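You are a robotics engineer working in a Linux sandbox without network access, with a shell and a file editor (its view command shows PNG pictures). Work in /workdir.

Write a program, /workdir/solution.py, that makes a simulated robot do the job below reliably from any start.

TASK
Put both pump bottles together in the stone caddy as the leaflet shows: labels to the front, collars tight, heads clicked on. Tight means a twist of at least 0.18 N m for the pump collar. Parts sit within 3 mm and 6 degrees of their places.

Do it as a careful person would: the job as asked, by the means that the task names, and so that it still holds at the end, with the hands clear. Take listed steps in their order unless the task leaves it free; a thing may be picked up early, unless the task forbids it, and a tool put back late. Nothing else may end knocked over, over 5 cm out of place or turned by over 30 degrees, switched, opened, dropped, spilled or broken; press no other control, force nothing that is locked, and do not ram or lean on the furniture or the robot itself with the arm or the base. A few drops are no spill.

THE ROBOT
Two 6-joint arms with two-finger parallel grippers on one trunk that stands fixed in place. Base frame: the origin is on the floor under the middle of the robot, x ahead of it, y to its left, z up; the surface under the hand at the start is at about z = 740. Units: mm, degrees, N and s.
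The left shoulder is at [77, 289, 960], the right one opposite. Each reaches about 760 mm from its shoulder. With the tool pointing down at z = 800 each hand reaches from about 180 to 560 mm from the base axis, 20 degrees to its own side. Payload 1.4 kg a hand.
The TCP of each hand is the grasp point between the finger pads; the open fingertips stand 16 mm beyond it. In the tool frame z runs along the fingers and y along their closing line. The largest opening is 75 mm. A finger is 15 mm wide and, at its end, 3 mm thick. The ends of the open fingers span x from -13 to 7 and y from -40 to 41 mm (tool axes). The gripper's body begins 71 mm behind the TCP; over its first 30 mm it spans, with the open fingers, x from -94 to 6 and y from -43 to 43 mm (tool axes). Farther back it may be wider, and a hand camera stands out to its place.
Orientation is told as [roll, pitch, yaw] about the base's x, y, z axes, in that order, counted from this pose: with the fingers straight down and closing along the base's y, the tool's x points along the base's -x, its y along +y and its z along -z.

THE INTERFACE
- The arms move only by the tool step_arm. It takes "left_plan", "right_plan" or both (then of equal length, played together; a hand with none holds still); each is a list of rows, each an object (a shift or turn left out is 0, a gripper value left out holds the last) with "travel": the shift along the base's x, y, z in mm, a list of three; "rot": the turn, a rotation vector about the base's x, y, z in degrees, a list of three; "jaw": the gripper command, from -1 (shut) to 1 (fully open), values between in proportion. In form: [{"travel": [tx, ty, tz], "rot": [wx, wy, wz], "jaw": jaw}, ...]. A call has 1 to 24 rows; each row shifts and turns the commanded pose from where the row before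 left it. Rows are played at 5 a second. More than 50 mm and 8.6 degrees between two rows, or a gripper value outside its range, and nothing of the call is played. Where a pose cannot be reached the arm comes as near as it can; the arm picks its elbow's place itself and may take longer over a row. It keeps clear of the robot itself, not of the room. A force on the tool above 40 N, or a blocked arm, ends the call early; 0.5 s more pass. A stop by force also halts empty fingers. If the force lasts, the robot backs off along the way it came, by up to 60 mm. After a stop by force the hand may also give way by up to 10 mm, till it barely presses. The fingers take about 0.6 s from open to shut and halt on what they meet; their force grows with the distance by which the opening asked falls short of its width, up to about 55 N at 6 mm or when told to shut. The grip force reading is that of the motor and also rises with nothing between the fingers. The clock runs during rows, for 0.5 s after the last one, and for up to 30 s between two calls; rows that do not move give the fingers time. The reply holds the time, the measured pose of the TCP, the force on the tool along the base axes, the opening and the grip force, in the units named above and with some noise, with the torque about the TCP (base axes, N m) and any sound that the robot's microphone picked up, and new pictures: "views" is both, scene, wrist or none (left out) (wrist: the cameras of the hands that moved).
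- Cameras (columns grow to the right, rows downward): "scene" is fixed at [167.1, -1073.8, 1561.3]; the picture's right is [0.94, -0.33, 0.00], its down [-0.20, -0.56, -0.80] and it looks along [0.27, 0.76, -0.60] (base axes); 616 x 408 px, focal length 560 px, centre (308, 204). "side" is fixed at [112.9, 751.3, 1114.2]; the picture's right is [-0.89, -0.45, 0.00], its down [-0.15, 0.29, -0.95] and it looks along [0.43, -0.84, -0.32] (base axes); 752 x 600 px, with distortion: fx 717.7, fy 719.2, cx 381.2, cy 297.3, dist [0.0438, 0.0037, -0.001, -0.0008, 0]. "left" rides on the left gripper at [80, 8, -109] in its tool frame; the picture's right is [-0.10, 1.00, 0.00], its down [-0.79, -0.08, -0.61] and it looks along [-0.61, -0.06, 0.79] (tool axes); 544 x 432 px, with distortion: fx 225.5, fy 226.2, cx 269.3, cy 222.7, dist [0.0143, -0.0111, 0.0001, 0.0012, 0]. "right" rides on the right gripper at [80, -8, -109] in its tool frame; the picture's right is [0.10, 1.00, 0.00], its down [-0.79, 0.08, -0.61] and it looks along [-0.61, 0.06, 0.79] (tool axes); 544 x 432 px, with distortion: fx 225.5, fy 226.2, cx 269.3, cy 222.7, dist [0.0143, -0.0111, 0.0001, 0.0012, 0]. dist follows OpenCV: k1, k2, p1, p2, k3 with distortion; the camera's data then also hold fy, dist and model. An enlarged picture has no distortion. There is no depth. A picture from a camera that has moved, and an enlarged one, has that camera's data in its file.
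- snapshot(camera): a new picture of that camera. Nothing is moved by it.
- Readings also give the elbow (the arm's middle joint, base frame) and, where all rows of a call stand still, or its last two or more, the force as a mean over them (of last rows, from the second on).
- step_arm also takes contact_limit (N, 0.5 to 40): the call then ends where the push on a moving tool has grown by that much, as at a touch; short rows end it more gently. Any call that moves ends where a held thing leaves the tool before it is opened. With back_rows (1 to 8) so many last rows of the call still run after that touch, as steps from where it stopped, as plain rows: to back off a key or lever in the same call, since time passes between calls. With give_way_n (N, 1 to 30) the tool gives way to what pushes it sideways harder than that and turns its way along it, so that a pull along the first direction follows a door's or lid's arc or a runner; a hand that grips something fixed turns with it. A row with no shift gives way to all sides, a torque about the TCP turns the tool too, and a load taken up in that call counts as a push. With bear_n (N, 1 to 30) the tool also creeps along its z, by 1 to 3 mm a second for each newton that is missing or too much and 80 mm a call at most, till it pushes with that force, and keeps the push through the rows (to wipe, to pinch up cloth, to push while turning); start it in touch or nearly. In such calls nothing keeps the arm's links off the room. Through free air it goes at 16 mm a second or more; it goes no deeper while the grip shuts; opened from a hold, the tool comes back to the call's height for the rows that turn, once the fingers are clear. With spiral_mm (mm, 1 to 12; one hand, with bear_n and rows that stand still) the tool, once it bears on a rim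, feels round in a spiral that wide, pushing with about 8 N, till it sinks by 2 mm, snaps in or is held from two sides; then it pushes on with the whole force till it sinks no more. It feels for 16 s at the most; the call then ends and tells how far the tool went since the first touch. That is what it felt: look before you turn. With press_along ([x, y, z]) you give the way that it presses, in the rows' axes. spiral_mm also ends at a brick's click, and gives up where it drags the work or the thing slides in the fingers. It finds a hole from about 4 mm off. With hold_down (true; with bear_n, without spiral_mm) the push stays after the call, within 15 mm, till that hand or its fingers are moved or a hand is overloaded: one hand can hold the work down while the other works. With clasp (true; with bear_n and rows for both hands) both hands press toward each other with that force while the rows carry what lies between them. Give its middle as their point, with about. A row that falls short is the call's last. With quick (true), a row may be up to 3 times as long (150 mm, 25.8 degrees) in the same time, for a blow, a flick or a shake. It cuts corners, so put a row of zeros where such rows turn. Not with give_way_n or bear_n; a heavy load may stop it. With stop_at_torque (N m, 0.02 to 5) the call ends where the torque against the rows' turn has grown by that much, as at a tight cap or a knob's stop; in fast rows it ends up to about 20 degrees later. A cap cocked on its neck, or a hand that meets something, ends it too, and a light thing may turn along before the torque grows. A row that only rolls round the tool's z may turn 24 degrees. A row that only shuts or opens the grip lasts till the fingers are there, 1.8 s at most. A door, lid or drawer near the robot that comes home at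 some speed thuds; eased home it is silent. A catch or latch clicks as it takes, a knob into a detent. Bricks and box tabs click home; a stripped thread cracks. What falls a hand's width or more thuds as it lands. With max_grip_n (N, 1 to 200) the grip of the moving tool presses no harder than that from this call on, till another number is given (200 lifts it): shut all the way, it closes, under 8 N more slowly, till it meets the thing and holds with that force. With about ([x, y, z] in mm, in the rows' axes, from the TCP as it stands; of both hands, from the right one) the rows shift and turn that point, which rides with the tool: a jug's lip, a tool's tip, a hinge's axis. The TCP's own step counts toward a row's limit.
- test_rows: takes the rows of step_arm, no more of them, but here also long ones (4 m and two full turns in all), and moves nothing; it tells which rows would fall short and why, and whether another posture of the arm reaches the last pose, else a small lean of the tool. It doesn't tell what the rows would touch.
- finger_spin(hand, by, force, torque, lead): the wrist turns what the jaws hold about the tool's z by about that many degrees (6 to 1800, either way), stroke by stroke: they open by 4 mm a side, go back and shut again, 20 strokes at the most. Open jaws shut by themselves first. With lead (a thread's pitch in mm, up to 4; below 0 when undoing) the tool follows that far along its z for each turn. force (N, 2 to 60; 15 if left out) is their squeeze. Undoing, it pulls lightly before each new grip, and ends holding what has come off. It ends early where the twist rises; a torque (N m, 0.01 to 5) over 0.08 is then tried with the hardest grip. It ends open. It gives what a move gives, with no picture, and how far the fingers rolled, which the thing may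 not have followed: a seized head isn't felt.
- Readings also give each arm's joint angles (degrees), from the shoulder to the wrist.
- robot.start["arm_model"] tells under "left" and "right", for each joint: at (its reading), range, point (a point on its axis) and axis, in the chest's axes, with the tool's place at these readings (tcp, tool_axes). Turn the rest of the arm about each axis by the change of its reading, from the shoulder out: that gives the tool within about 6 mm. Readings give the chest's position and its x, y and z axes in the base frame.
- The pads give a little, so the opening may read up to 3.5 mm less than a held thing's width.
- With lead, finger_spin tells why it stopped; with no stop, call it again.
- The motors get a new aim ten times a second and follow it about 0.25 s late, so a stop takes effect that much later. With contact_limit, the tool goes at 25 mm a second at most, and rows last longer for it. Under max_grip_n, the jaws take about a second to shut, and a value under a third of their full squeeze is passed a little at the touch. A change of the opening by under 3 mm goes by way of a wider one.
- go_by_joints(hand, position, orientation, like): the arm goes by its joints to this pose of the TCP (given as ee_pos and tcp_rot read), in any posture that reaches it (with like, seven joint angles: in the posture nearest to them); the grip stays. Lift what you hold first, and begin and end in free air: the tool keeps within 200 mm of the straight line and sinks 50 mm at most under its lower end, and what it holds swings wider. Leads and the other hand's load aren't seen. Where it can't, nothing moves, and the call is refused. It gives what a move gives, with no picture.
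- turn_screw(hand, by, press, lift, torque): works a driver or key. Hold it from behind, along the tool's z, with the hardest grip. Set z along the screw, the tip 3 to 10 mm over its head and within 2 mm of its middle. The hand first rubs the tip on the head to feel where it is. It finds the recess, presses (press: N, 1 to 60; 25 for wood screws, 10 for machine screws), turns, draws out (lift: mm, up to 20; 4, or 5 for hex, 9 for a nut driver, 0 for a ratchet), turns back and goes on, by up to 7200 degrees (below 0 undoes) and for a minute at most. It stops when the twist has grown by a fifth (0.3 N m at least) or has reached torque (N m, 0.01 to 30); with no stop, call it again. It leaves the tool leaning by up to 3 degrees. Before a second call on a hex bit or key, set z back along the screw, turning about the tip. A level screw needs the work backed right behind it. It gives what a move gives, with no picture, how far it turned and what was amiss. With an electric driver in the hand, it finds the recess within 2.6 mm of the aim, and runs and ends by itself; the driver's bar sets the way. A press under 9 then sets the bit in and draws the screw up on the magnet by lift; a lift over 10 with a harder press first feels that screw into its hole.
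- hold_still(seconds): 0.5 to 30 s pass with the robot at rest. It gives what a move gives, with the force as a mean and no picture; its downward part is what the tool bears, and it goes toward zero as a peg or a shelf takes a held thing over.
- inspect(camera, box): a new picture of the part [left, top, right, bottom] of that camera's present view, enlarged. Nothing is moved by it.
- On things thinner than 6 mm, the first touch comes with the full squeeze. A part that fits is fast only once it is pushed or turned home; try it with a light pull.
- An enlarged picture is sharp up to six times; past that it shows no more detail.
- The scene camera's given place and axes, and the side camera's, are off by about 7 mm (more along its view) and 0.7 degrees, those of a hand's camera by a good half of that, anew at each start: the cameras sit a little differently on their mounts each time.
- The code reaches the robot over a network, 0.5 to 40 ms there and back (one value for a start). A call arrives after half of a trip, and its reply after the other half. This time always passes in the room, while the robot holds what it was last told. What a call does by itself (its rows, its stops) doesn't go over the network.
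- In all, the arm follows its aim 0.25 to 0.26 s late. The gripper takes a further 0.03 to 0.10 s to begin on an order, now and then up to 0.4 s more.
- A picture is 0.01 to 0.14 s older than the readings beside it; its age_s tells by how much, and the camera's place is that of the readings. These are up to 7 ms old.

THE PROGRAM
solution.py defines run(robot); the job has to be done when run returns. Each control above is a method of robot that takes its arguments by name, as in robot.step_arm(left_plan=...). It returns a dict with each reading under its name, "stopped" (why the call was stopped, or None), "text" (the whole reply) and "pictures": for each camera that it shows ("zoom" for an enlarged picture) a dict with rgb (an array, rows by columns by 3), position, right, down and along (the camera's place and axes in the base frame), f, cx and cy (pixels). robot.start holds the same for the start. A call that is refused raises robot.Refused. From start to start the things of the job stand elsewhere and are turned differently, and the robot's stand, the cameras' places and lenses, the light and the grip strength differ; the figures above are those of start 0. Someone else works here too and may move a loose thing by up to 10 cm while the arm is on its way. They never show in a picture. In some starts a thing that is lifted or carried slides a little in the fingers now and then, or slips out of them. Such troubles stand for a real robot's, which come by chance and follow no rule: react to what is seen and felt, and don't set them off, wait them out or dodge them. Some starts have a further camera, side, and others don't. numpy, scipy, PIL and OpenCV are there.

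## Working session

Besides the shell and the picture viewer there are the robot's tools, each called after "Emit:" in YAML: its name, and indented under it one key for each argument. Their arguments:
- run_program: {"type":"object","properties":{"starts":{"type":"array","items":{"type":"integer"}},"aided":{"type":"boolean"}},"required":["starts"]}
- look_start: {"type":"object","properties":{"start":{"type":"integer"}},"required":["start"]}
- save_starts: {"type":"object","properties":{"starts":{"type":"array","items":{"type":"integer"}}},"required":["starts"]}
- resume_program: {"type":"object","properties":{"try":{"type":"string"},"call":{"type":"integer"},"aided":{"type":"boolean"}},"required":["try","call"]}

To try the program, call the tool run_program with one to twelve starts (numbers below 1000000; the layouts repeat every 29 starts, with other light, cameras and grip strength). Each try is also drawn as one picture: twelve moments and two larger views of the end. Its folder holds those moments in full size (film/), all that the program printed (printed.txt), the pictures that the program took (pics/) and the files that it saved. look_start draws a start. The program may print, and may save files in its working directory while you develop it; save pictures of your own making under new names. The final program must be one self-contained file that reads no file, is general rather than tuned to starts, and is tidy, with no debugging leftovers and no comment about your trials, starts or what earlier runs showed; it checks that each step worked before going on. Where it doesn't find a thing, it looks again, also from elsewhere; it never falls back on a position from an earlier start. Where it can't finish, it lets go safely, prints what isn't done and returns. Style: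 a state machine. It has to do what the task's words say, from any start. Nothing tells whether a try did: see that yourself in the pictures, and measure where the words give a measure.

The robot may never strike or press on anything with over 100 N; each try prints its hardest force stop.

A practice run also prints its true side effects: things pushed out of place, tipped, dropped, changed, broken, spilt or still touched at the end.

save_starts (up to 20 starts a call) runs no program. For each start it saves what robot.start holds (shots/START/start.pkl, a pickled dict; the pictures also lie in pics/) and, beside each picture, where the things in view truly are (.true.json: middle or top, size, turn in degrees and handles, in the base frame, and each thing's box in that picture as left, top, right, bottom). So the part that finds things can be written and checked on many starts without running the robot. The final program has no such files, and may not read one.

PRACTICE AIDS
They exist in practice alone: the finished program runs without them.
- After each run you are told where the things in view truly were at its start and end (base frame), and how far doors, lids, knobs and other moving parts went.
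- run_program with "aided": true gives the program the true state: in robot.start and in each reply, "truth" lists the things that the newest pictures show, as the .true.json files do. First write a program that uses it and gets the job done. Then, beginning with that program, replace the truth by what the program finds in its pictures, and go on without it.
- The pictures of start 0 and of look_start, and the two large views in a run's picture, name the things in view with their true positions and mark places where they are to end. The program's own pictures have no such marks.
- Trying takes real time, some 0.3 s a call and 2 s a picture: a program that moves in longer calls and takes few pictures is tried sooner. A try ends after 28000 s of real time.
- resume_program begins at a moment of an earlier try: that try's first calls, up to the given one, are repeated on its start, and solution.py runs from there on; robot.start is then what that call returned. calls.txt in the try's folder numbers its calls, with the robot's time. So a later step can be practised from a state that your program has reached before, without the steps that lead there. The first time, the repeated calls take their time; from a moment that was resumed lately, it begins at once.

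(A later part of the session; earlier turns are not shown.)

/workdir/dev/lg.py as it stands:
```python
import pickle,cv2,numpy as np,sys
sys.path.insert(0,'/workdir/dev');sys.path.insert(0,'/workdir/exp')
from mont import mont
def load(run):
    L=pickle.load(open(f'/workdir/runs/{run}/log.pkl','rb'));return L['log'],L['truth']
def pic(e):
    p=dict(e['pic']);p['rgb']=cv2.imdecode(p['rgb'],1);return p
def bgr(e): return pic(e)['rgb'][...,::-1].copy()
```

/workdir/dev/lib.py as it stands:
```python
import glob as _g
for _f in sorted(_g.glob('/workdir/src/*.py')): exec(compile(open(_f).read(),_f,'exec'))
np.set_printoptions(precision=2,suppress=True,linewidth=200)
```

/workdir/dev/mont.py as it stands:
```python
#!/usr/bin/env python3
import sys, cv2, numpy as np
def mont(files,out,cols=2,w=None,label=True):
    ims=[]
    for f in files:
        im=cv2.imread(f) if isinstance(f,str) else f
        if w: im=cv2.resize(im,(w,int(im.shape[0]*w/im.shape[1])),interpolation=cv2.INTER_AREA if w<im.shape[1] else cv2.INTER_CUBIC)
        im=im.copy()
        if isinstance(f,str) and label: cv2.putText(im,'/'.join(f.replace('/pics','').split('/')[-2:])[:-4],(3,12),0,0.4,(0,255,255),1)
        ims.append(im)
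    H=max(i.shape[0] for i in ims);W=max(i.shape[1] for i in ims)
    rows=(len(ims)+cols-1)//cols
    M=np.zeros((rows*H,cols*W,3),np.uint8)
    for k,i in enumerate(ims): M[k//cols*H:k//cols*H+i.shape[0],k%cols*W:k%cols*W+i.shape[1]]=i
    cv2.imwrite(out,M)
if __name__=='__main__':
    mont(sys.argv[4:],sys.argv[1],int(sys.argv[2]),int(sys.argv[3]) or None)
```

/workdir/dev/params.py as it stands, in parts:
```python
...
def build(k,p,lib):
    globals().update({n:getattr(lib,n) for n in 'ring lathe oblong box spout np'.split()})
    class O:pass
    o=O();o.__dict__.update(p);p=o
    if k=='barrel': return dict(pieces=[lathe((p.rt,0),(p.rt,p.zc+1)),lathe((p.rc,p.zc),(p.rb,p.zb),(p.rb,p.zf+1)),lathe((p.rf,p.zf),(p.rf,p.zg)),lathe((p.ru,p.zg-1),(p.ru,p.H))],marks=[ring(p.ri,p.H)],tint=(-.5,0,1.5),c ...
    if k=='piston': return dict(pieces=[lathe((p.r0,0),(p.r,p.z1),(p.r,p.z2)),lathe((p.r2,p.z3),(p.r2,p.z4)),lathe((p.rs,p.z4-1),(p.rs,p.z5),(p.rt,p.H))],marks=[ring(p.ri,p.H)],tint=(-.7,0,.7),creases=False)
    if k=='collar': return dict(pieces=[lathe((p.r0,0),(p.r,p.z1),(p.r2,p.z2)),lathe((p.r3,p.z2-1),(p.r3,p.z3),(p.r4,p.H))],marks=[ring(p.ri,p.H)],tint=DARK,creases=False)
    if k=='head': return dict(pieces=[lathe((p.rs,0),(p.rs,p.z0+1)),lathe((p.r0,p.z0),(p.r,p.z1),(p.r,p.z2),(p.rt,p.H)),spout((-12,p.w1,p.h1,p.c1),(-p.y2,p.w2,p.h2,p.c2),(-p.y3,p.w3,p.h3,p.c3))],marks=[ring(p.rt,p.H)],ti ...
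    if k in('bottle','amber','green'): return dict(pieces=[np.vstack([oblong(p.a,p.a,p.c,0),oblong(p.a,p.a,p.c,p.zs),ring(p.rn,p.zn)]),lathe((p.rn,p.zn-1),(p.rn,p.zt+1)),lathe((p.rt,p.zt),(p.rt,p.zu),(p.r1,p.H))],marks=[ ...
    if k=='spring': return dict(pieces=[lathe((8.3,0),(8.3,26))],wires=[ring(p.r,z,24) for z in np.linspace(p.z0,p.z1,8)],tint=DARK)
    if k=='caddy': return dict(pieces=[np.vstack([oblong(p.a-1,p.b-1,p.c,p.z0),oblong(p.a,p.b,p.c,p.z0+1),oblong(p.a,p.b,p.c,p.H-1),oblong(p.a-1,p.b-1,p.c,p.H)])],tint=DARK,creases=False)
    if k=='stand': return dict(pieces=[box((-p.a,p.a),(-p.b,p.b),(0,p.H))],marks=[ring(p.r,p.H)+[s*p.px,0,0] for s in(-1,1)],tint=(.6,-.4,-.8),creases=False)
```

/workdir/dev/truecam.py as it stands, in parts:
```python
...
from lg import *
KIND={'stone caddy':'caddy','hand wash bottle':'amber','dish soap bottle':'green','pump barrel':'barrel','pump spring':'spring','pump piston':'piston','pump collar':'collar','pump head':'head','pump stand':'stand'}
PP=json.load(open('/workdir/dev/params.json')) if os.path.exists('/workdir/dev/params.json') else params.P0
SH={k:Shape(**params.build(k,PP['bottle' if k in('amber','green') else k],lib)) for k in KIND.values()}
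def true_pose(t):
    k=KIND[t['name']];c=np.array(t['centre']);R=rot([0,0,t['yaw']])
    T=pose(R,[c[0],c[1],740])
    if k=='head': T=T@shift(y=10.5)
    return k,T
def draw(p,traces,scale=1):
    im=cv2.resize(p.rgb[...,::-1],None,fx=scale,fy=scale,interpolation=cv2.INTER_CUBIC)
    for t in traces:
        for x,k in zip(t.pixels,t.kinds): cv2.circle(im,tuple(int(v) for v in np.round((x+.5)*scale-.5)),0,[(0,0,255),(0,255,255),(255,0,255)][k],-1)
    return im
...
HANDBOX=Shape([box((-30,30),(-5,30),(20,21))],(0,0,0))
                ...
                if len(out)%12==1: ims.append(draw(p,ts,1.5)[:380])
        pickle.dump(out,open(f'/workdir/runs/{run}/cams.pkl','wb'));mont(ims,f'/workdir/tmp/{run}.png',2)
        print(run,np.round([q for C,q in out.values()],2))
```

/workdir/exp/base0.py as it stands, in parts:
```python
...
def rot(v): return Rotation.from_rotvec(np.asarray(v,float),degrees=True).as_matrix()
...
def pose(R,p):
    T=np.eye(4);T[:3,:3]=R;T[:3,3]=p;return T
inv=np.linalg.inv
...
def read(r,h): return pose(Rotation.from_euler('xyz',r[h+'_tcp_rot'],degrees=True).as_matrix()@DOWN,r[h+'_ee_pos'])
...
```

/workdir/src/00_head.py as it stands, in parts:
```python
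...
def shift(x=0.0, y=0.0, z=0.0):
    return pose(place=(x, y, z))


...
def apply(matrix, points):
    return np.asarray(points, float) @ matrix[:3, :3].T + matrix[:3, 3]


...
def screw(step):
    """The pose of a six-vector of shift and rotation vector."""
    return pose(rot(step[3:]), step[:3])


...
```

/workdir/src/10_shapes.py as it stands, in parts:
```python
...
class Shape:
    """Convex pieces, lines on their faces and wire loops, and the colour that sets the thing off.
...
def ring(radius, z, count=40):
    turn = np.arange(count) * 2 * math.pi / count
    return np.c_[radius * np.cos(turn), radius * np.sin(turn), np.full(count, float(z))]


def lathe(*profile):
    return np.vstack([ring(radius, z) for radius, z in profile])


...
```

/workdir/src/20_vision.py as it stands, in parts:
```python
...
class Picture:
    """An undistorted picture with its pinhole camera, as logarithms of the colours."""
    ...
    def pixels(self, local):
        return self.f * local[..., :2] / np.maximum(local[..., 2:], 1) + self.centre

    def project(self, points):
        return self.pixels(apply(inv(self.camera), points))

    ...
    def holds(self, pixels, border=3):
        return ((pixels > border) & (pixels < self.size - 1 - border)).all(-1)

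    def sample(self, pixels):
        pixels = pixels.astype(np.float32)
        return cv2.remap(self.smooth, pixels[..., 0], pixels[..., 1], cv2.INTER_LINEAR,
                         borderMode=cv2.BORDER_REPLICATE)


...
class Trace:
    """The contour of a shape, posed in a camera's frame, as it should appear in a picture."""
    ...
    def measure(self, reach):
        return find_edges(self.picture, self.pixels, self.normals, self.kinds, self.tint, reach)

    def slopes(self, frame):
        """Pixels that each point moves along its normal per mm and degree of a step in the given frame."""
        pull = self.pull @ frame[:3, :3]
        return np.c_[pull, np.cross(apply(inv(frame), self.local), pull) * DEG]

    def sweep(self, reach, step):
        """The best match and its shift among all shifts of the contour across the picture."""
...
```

```bash
cd /workdir; export OMP_NUM_THREADS=1 OPENBLAS_NUM_THREADS=1; cat > dev/shapefit.py <<'E'
import sys;sys.path.insert(0,'/workdir/dev')
from truecam import *
import base0 as B
def refine(p,sh,pl,cov,reaches,n=500):
    for reach in reaches:
        t=Trace(p,sh,pl,cov,n);F=pl@shift(*sh.middle)
        if len(t.pixels)<20: return pl,0,t
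        J=t.slopes(F);d,s=t.measure(reach);x=np.zeros(6)
        for it in range(4):
            w=s/(s+.1)/(1+((d-J@x)/(reach*.35))**2)**2
            x=np.linalg.solve(J.T@(J*w[:,None])+np.eye(6)*.03*reach**2,J.T@(w*d))
        pl=F@screw(x)@inv(F)@pl
    return pl,((abs(d)<1)&(s>.04)).mean(),t
def coarse(p,sh,pls,cov):
    best=None
    for pl in pls:
        t=Trace(p,sh,pl,cov,200)
        if len(t.pixels)<10: continue
        m,s=t.sweep(110,5);z=apply(pl,sh.middle)[2]
        if best is None or m.max()>best[0]: best=m.max(),shift(*(s[m.argmax()]*z/p.f))@pl
    return best and best[1]
FIX=dict(barrel='H rf',piston='H',collar='r',head='r H y3',bottle='a H',spring='z0 z1',caddy='a H',stand='a H')
def views(kind):
    out=[]
    L,tr=load('005_start0');cams=pickle.load(open('runs/005_start0/cams.pkl','rb'))
    def poses(t):
        k,T=true_pose(t)
        if k=='barrel': return [pose(rot([0,0,a])@rot([0,84,0]),t['centre'])@shift(z=-53) for a in range(0,360,6)]
        return [T]
    for i,e in enumerate(L):
        if e['tag'][0]=='zoom':
            t=tr[e['tag'][1]];k=KIND[t['name']]
            if k==kind or kind=='bottle' and k in('amber','green'):
                if k=='green': t=([x for x in e['r']['truth'] if x['name']==t['name']]+[t])[0]
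                p=Picture(pic(e));C,q=cams[i-1]
                if q<.7: C=p.camera
                out.append((k,p,[inv(C)@T for T in poses(t)],[(HANDBOX,np.eye(4),0)]))
    for n,ids in((12,[5]),(13,[0,13]),(14,[10,11]),(15,[2,6]),(16,[12]),(17,[7,8]),(6,[8]),(11,[7,8])):
        for j in ids:
            k=KIND[tr[j]['name']]
            if k==kind or kind=='bottle' and k in('amber','green'):
                d=json.load(open(f'runs/001_start0/pics/{n:03d}_zoom.json'));d['rgb']=cv2.imread(f'runs/001_start0/pics/{n:03d}_zoom.png')[...,::-1]
                p=Picture(d);out.append((k,p,[inv(p.camera)@T for T in poses(tr[j])],[]))
    if kind=='caddy':
        L,tr=load('004_start0');cams=pickle.load(open('runs/004_start0/cams.pkl','rb'))
        for i in list(cams)[::2]:
            out.append(('caddy',Picture(pic(L[i+1])),[inv(cams[i][0])@true_pose(tr[0])[1]],[(HANDBOX,np.eye(4),0)]))
    return out
def solve(kind,V,prm,rounds=(10,8,6,5,4,3,3,2.5,2,2),fix=None):
    names=[n for n in prm if n not in (fix or FIX[kind]).split()]
    pts=lambda q:(lambda b:np.vstack([*b['pieces'],*b.get('marks',[]),*b.get('wires',[])]))(params.build(kind,q,lib))
    for reach in rounds:
        shs={k:Shape(**params.build(k,prm,lib)) for k in {v[0] for v in V}}
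        dP=np.array([(pts({**prm,n:prm[n]+.01})-pts(prm))/.01 for n in names])
        A=np.eye(len(names))*3*reach;b=np.zeros(len(names));qs=[];ts=[]
        for v in V:
            k,p,pl,cov=v;sh=shs[k];pl,q,_=refine(p,sh,pl,cov,[reach*1.5,reach]);v[2]=pl;qs.append(q)
            t=Trace(p,sh,pl,cov,900);ts.append(t)
            if len(t.pixels)<30: continue
            rows,part=sh.last;rows=rows[t.seen];part=part[t.seen][None,:,None]
            d,s=t.measure(reach);w=s/(s+.1)/(1+(d/(reach*.5))**2)**2
            Js=np.einsum('pnk,nk->np',dP[:,rows[:,0]]*part+dP[:,rows[:,1]]*(1-part),t.pull@pl[:3,:3]);J=t.slopes(pl)
            G=np.linalg.solve(J.T@(J*w[:,None])+np.eye(6)*.1,(J*w[:,None]).T);Js=Js-J@(G@Js);d=d-J@(G@d)
            A+=Js.T@(Js*w[:,None]);b+=Js.T@(w*d)
        for n,x in zip(names,np.linalg.solve(A,b)): prm[n]=round(prm[n]+x,3)
    print(kind,{n:round(float(v),2) for n,v in prm.items()},np.round(qs,2))
    return ts
if __name__=='__main__':
  for kind in sys.argv[1:]:
    V=[]
    for k,p,pls,cov in views(kind):
        pl=coarse(p,SH[k],pls,cov)
        if pl is not None: V.append([k,p,refine(p,SH[k],pl,cov,[20,16,12,12,8] if k!='spring' else [8,6,5])[0],cov])
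    ts=solve(kind,V,PP[kind],**({'rounds':(4,3,3,2.5,2,2)} if kind=='spring' else {}))
    ims=[]
    for v,t in zip(V,ts):
        if len(t.pixels)<30: continue
        im=draw(v[1],[t]);lo=np.maximum(t.pixels.min(0)-12,0).astype(int);hi=(t.pixels.max(0)+12).astype(int);im=im[lo[1]:hi[1],lo[0]:hi[0]]
        s=min(1.5,380/max(im.shape));ims.append(cv2.resize(im,None,fx=s,fy=s,interpolation=cv2.INTER_AREA))
    mont(ims[:5]+ims[-3:],f'tmp/fit_{kind}.png',4)
  json.dump(PP,open('dev/params.json','w'))
E
time python3 dev/shapefit.py barrel piston collar head bottle spring caddy stand; dev/mont.py tmp/a.png 1 0 tmp/fit_barrel.png tmp/fit_piston.png
```

```text
barrel {'rt': 2.79, 'zc': 56.94, 'zb': 64.43, 'rb': 12.85, 'zf': 94.29, 'zg': 97.07, 'rf': 16.0, 'ru': 13.09, 'H': 106.0, 'ri': 12.19, 'rc': 3.56} [0.91 0.92 0.64 0.77 0.92 0.87 0.92 0.84 0.68 0.73 0.53 0.58 0.54]
piston {'r0': 9.66, 'z1': 1.51, 'r': 9.68, 'z2': 2.24, 'z3': 9.01, 'z4': 8.96, 'rs': 5.55, 'z5': 46.97, 'rt': 4.56, 'H': 48.0, 'ri': 3.0, 'r2': 9.67} [0.85 0.81 0.8  0.8  0.78 0.8  0.82 0.82 0.83 0.81 0.82 0.81 0.8 ]
collar {'r0': 20.5, 'r': 20.7, 'z1': 18.27, 'r2': 17.45, 'z2': 21.46, 'r3': 17.07, 'z3': 27.17, 'r4': 14.84, 'H': 29.29, 'ri': 6.1} [0.67 0.73 0.73 0.61 0.82 0.83 0.88 0.81 0.76 0.9  0.94 0.96 0.87]
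head {'rs': 10.73, 'z0': 8.38, 'r0': 13.67, 'z1': 12.84, 'r': 17.0, 'z2': 21.51, 'rt': 14.04, 'H': 25.0, 'w1': 10.59, 'h1': 4.83, 'c1': 18.56, 'y2': 27.83, 'w2': 7.77, 'h2': 3.22, 'c2': 20.03, 'y3': 38.0, 'w3': 4.76, 'h3': 3.25, 'c3': 18.18} [0.83 0.88 0.96 0.89 0.92 0.97 0.92 0.91 0.87 0.83 0.93 0.93 0.95 0.75]
bottle {'a': 25.0, 'c': 6.76, 'zs': 81.19, 'zn': 94.49, 'rn': 16.64, 'zt': 98.88, 'rt': 16.96, 'H': 108.0, 'ri': 13.59, 'r1': 16.55, 'zu': 101.62} [0.95 0.97 0.62 0.62 0.94 0.88 0.79 0.59 0.87 0.82 0.91 0.92 0.88]
spring {'r': 7.67, 'z0': 0.8, 'z1': 25.2} [0.51 0.39 0.39 0.45 0.43 0.44 0.46 0.41 0.41 0.59 0.45 0.58]
caddy {'a': 100.0, 'b': 47.91, 'c': 2.54, 'z0': 3.84, 'H': 32.0, 'px': 50.0, 'py': 4.0, 'p': 28.0} [1.   0.99 0.74 1.   0.99 0.94 0.79 0.95 1.   1.   0.98 1.   1.   1.   1.   0.86 0.99 1.   0.99 1.   0.9  1.   1.   1.   1.   1.   1.   1.   1.   1.   1.   0.76 1.   0.69 1.   1.   1.   1.   1.
 1.   1.   0.77 1.   0.86 0.76 1.   1.   0.8  1.   1.   1.   1.  ]
stand {'a': 70.0, 'b': 34.88, 'H': 76.0, 'px': 35.06, 'r': 13.76} [0.97 0.86 0.86 0.79 0.86 0.99 0.73]
real	0m25.809s
user	0m25.314s
sys	0m0.416s
```

View /workdir/tmp/a.png

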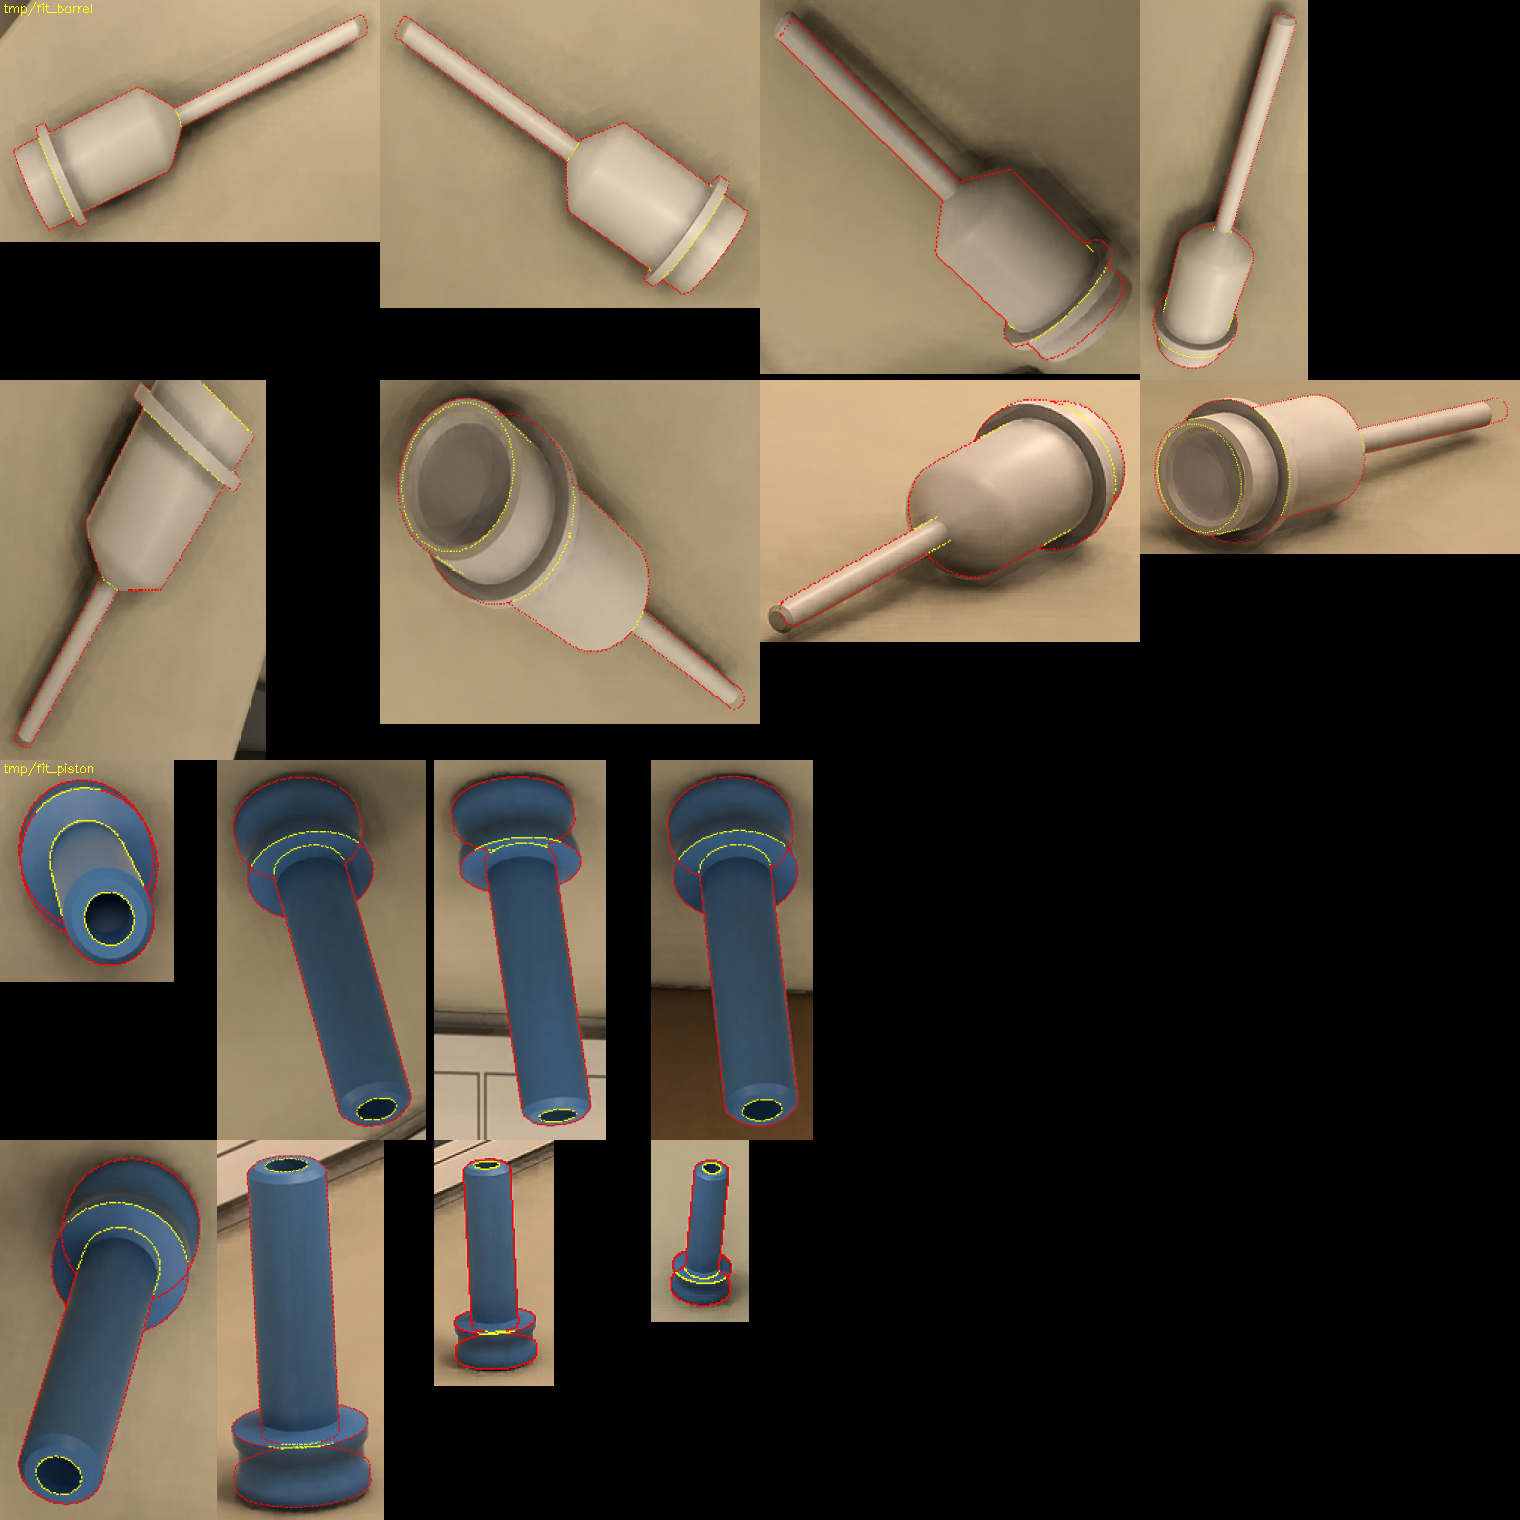

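```bash
cd /workdir; export OMP_NUM_THREADS=1 OPENBLAS_NUM_THREADS=1; python3 - <<'E'
import json,re
s=open('dev/params.py').read()
s=s.replace("marks=[ring(p.ri,p.H)],tint=(-.5,0,1.5),creases=False","marks=[ring(p.ri,p.H),ring(p.ru,p.H),ring(p.rf,p.zf),ring(p.rf,p.zg)],tint=(-1.2,-1.2,2.8),creases=False")
s=s.replace("lathe((p.rt,0),(p.rt,p.zc+1))","lathe((p.rt-.8,0),(p.rt,.8),(p.rt,p.zc+1))")
s=s.replace("lathe((p.r2,p.z3),(p.r2,p.z4)),","lathe((p.rw,1),(p.rw,p.z4-.5)),lathe((p.rw,p.z4-2.5),(p.r2,p.z4-1),(p.r2,p.z4)),")
open('dev/params.py','w').write(s)
P=json.load(open('dev/params.json'))
b=P['barrel']
for k in b:
    if k[0]=='r': b[k]*=1.015
    if k[0]=='z': b[k]=106-(106-b[k])*1.015
b['ri']=11.5
P['piston'].update(rw=8.7,z4=9.2,r0=9.2,z1=.8,z2=2.5)
json.dump(P,open('dev/params.json','w'))
E
sed -i "s/barrel='H rf'/barrel='H'/" dev/shapefit.py; python3 dev/shapefit.py barrel piston bottle collar;  python3 dev/shapefit.py barrel; dev/mont.py tmp/a.png 1 1300 tmp/fit_barrel.png tmp/fit_bottle.png tmp/fit_spring.png
```

```text
barrel {'rt': 2.87, 'zc': 56.11, 'zb': 64.05, 'rb': 13.05, 'zf': 93.94, 'zg': 96.99, 'rf': 16.23, 'ru': 13.23, 'H': 106.0, 'ri': 13.22, 'rc': 3.72} [0.96 0.95 0.71 0.86 0.95 0.94 0.97 0.88 0.64 0.81 0.62 0.72 0.81]
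piston {'r0': 9.65, 'z1': 0.55, 'r': 9.68, 'z2': 2.23, 'z3': 9.01, 'z4': 9.48, 'rs': 5.6, 'z5': 46.99, 'rt': 4.7, 'H': 48.0, 'ri': 3.02, 'r2': 9.64, 'rw': 8.77} [0.98 0.82 0.83 0.89 0.87 0.95 0.89 0.95 0.95 0.85 0.84 0.83 0.81]
bottle {'a': 25.0, 'c': 6.84, 'zs': 81.02, 'zn': 94.71, 'rn': 16.62, 'zt': 99.27, 'rt': 17.05, 'H': 108.0, 'ri': 13.58, 'r1': 16.55, 'zu': 99.47} [0.91 0.96 0.59 0.95 0.94 0.88 0.86 0.67 0.88 0.75 0.89 0.91 0.87]
collar {'r0': 20.5, 'r': 20.7, 'z1': 18.27, 'r2': 17.45, 'z2': 21.46, 'r3': 17.07, 'z3': 27.17, 'r4': 14.84, 'H': 29.29, 'ri': 6.1} [0.67 0.72 0.75 0.58 0.82 0.82 0.89 0.8  0.75 0.9  0.93 0.96 0.87]
barrel {'rt': 2.84, 'zc': 56.22, 'zb': 64.11, 'rb': 13.05, 'zf': 93.96, 'zg': 97.0, 'rf': 16.22, 'ru': 13.22, 'H': 106.0, 'ri': 13.22, 'rc': 3.84} [0.94 0.96 0.73 0.86 0.95 0.93 0.98 0.54 0.55 0.49 0.64 0.41 0.8 ]
```

View /workdir/tmp/a.png

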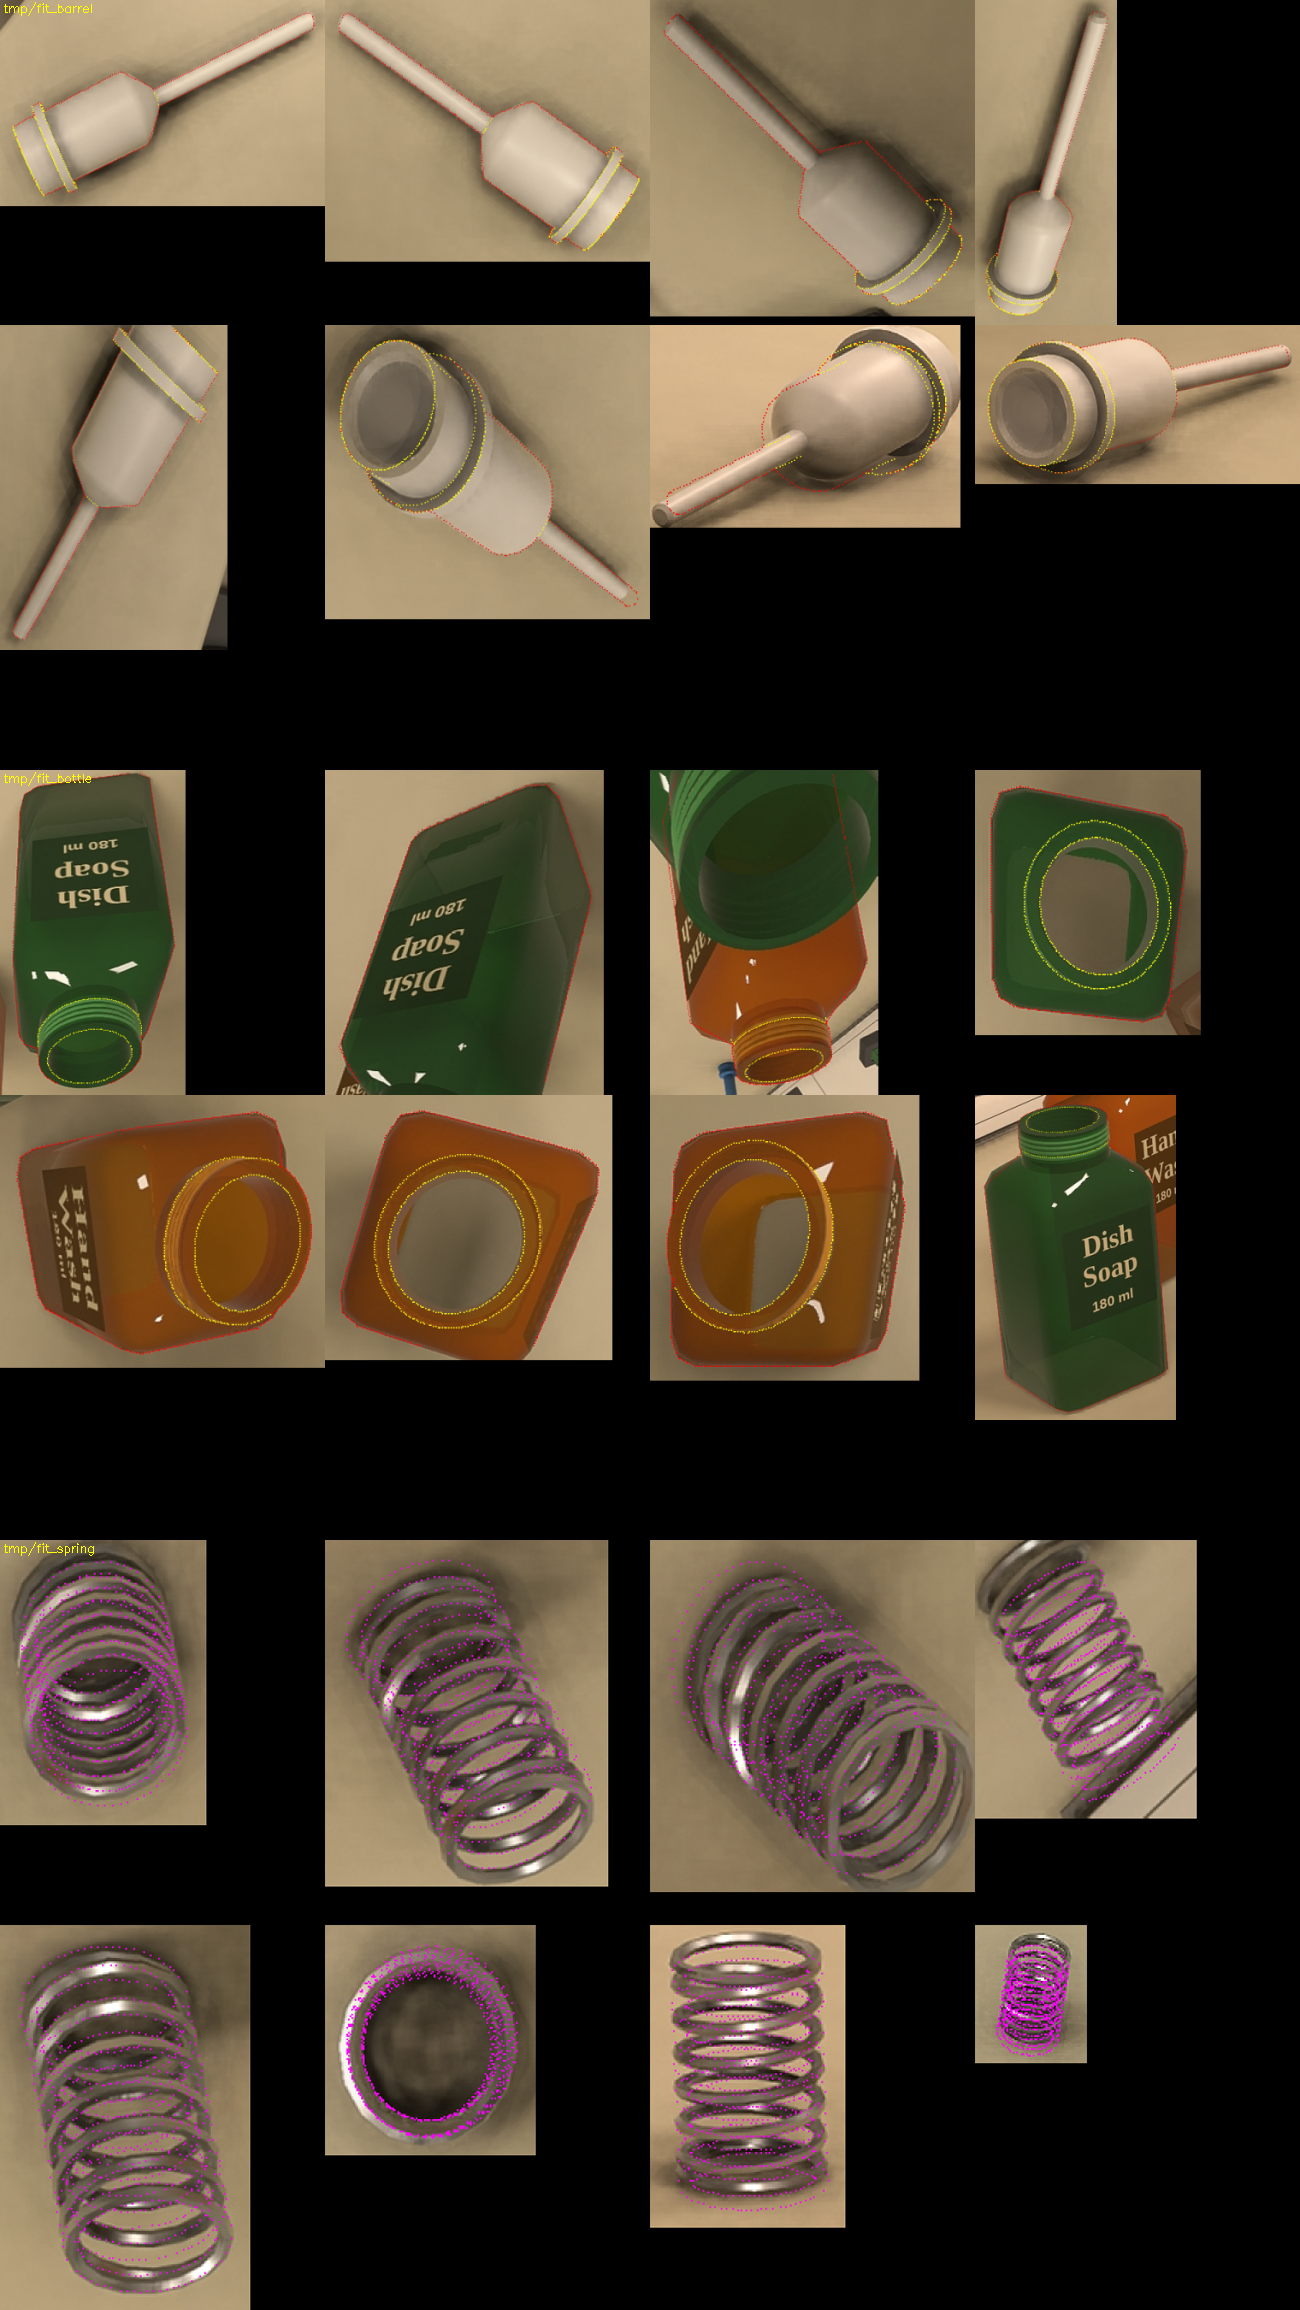

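```bash
cd /workdir; export OMP_NUM_THREADS=1 OPENBLAS_NUM_THREADS=1; cat > dev/truecam2.py <<'E'
# joint refinement of cameras (wide+zoom) and things
import sys;sys.path.insert(0,'/workdir/dev')
from truecam import *
for run in sys.argv[1:]:
    L,tr=load(run);cams=pickle.load(open(f'runs/{run}/cams.pkl','rb'))
    things=[list(true_pose(t)) for t in tr if t['name'] in KIND and t['name'] not in('pump barrel','pump spring')]
    for reach in (4,3,2,2,1.5):
        n=len(things)*3;A=np.eye(n)*200;b=np.zeros(n)
        for i,(C,q) in cams.items():
            ps=[Picture(pic(L[i])),Picture(pic(L[i+1]))]
            for rep in range(2):
                J=[];O=[];D=[]
                for p in ps:
                    for j,(k,T) in enumerate(things):
                        pl=inv(C)@T;c=apply(pl,SH[k].middle)
                        if c[2]<30 or not p.holds(p.pixels(c),-60): continue
                        cov=[(SH[k2],inv(C)@T2,1) for k2,T2 in things if T2 is not T and norm(T2[:3,3]-T[:3,3])<250]+[(HANDBOX,np.eye(4),0)]
                        t=Trace(p,SH[k],pl,cov,int(np.clip(900*SH[k].radius/c[2],20,300)))
                        if len(t.pixels)<5: continue
                        J.append(t.slopes(np.eye(4)));o=np.zeros((len(t.pixels),n));o[:,3*j:3*j+3]=t.slopes(pl)[:,[0,1,5]];O.append(o);D.append(t.measure(reach))
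                J=np.vstack(J);O=np.vstack(O);d,s=np.hstack(D);x=np.zeros(6)
                for it in range(4):
                    w=s/(s+.1)/(1+((d-J@x)/(reach*.35))**2)**2
                    G=np.linalg.solve(J.T@(J*w[:,None])+np.eye(6)*.01,(J*w[:,None]).T);x=G@d
                C=C@inv(screw(x))
            cams[i]=C,((abs(d)<.7)&(s>.04)).mean()
            O=O-J@(G@O);d=d-J@x;A+=O.T@(O*w[:,None]);b+=O.T@(w*d)
        for t,x in zip(things,np.linalg.solve(A,b).reshape(-1,3)): t[1]=t[1]@screw(np.array([x[0],x[1],0,0,0,x[2]]))
    pickle.dump(cams,open(f'runs/{run}/cams.pkl','wb'));print(run,np.median([q for C,q in cams.values()]),[(k,T[:2,3]) for k,T in things[:3]])
    if run=='004_start0':
        X,Y=np.meshgrid(np.arange(-105,105,.2)+.1,np.arange(52,-52,-.2)-.1);acc=[]
        for i,(C,q) in cams.items():
            if q<.8: continue
            p=Picture(pic(L[i+1]));p.camera=C;px=p.project(apply(things[0][1],np.dstack([X,Y,X*0+32])));acc.append(p.sample(px)[...,1].astype(np.uint8))
        im=np.clip(np.median(acc,0)*2,0,255).astype(np.uint8);im=np.dstack([im]*3)
        for x in range(-100,101,10): cv2.line(im,(int((x+105)*5),0),(int((x+105)*5),520),(0,0,255) if x%50==0 else (0,160,0),1)
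        for y in range(-50,51,10): cv2.line(im,(0,int((52-y)*5)),(1050,int((52-y)*5)),(0,0,255) if y==0 else (0,160,0),1)
        cv2.imwrite('tmp/a.png',im);m=np.median(acc,0)
        for prof,co in ((m[200:260].mean(0),X[0]),(m[:,250:320].mean(1),Y[:,0]),(m[:,730:800].mean(1),Y[:,0])):
            g=np.gradient(prof);print([(round(co[k],1),round(g[k],1)) for k in range(1,len(g)-1) if abs(g[k])>1.2 and abs(g[k])>=max(abs(g[k-1]),abs(g[k+1]))].__repr__().replace('np.float64',''))
E
(python3 dev/truecam2.py 004_start0 004_start9 & python3 dev/truecam2.py 004_start10 004_start5; wait) ; python3 dev/errs.py 004_start0 004_start5 004_start9 004_start10 | grep -v '^   [12]'
```

```text
004_start10 0.8955930825064236 [('caddy', array([575.08,  14.74])), ('amber', array([565.34, 234.56])), ('piston', array([ 400.83, -193.34]))]
004_start5 0.8988822787708142 [('caddy', array([549.89, -91.86])), ('amber', array([492.05,  79.56])), ('piston', array([ 408.04, -218.9 ]))]
004_start0 0.8974695912935072 [('caddy', array([502.78, -44.99])), ('amber', array([620.4 , 161.24])), ('piston', array([ 497.  , -222.49]))]
[((-103.1), (-1.2)), ((-99.7), (-3.9)), ((-99.3), (-5.2)), ((-80.5), (-1.7)), ((-79.7), (-1.9)), ((-77.7), (-1.5)), ((-26.5), (1.8)), ((-25.9), (1.7)), ((-24.5), (3.7)), ((24.3), (-3.1)), ((26.1), (-1.6)), ((78.1), (2.1)), ((78.7), (1.3)), ((79.9), (3.8)), ((99.3), (1.5)), ((100.1), (4.2))]
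[((47.3), (-7.5)), ((27.9), (-1.4)), ((25.9), (-1.2)), ((-26.1), (3.4)), ((-27.5), (4.4)), ((-33.5), (7.8)), ((-40.5), (-7.9)), ((-45.3), (1.7)), ((-46.5), (-1.8)), ((-47.3), (-1.7)), ((-51.1), (1.4))]
[((47.3), (-8.4)), ((27.9), (-1.3)), ((-26.1), (2.3)), ((-27.5), (5.3)), ((-33.1), (7.9)), ((-34.7), (-1.3)), ((-36.1), (5.6)), ((-37.7), (-7.5)), ((-39.1), (3.3)), ((-41.1), (-7.9)), ((-45.1), (1.3)), ((-46.7), (-2.0)), ((-47.5), (-1.4)), ((-47.9), (-1.3)), ((-48.5), (-1.3)), ((-51.5), (3.9))]
004_start9 0.831242602946578 [('caddy', array([ 513.46, -136.69])), ('amber', array([650.34,  68.15])), ('piston', array([ 628.21, -188.01]))]
004_start0 left 44 mount [  80.25    7.83 -108.55  -28.42  -31.4    91.77] [0.23 0.27 0.17 0.04 0.05 0.03]
  tool-frame err mean [-6.89  2.17 -2.22 -1.79 -1.49  3.03] sd [4.96 3.23 2.91 1.54 2.15 0.27]
   0 [-1.74 -0.21  0.78 -1.43 -3.13  2.13] [ 1.45  6.68  0.42 -0.12  0.55 -0.35] [] mad [1.88 1.69 1.74 0.22 0.28 0.27]
004_start0 right 44 mount [  80.39   -7.65 -109.31  -30.55  -27.72   81.13] [0.5  0.79 0.26 0.05 0.05 0.03]
  tool-frame err mean [ 1.27 -1.94  0.77 -0.08  1.01 -4.28] sd [1.7  2.59 1.81 1.21 0.72 0.59]
   0 [-0.11  1.28 -1.57  1.88 -0.16 -3.19] [-0.87  1.   -0.92  0.31  0.73 -1.06] [] mad [1.77 1.26 1.23 0.19 0.34 0.39]
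004_start5 left 43 mount [  80.09    7.84 -108.32  -28.46  -31.35   91.77] [0.24 0.25 0.17 0.05 0.06 0.04]
  tool-frame err mean [ 5.37  4.67 -7.28 -1.2   1.12  3.51] sd [4.04 3.63 3.08 1.17 1.94 0.24]
   0 [-1.39  0.26 -0.04 -0.77 -2.68  2.59] [  1.07  -1.26 -11.89   0.26   0.45  -0.05] [] mad [1.27 1.22 1.41 0.27 0.2  0.27]
004_start5 right 45 mount [  80.18   -8.19 -109.25  -30.59  -27.72   81.08] [0.74 0.67 0.24 0.05 0.05 0.04]
  tool-frame err mean [-2.02 -0.99 -3.96  0.07 -1.07 -0.7 ] sd [3.1  3.36 2.9  1.7  0.82 0.42]
   0 [ 0.64 -1.44  2.42 -2.86  0.65 -0.63] [-0.58  3.29 -2.17 -0.17 -0.48  0.34] [] mad [3.33 2.66 1.77 0.28 0.35 0.41]
004_start9 left 42 mount [  80.21    7.8  -108.47  -28.43  -31.37   91.79] [0.3  0.22 0.18 0.04 0.04 0.03]
  tool-frame err mean [14.14 -3.03  3.31  1.73  1.06  1.38] sd [9.43 8.25 4.19 3.15 1.73 1.24]
   0 [ 0.99  2.21 -2.46  4.1  -0.15  0.25] [-1.1  -3.62 -6.08 -0.15 -1.66  1.45] [] mad [2.69 2.79 1.84 0.28 0.33 0.28]
004_start9 right 42 mount [  80.49   -8.03 -109.3   -30.56  -27.74   81.12] [0.47 0.8  0.27 0.04 0.04 0.03]
  tool-frame err mean [ 2.19 -4.78 -2.84  1.21  0.69 -1.38] sd [1.36 1.69 1.6  1.34 1.15 0.45]
   0 [ 0.33  1.27 -1.78  2.12  1.14 -1.85] [-1.08  0.14 -3.94 -0.19 -0.5   0.47] [] mad [2.08 1.25 1.33 0.18 0.24 0.3 ]
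004_start10 left 42 mount [  80.19    7.76 -108.78  -28.44  -31.36   91.74] [0.32 0.3  0.2  0.04 0.05 0.03]
  tool-frame err mean [-3.24 -2.88 -8.03 -1.55 -0.55  0.86] sd [5.67 3.69 3.67 2.35 2.56 0.77]
   0 [-1.82 -1.73  2.82 -3.46 -3.31 -0.37] [-0.04  3.25 -4.71  0.13 -0.15 -0.49] [] mad [4.4  2.15 2.26 0.31 0.32 0.28]
004_start10 right 45 mount [  80.12   -7.61 -109.1   -30.58  -27.71   81.09] [0.6  0.35 0.21 0.05 0.04 0.04]
  tool-frame err mean [-0.15  4.13 -4.38  0.5  -0.09  2.33] sd [1.91 2.36 0.87 0.54 0.37 0.23]
   0 [ 0.23 -0.83  1.7  -1.38  0.32  2.71] [ 1.3   3.61 -3.52  0.03  0.04 -0.24] [] mad [1.57 1.36 1.05 0.13 0.16 0.18]
```

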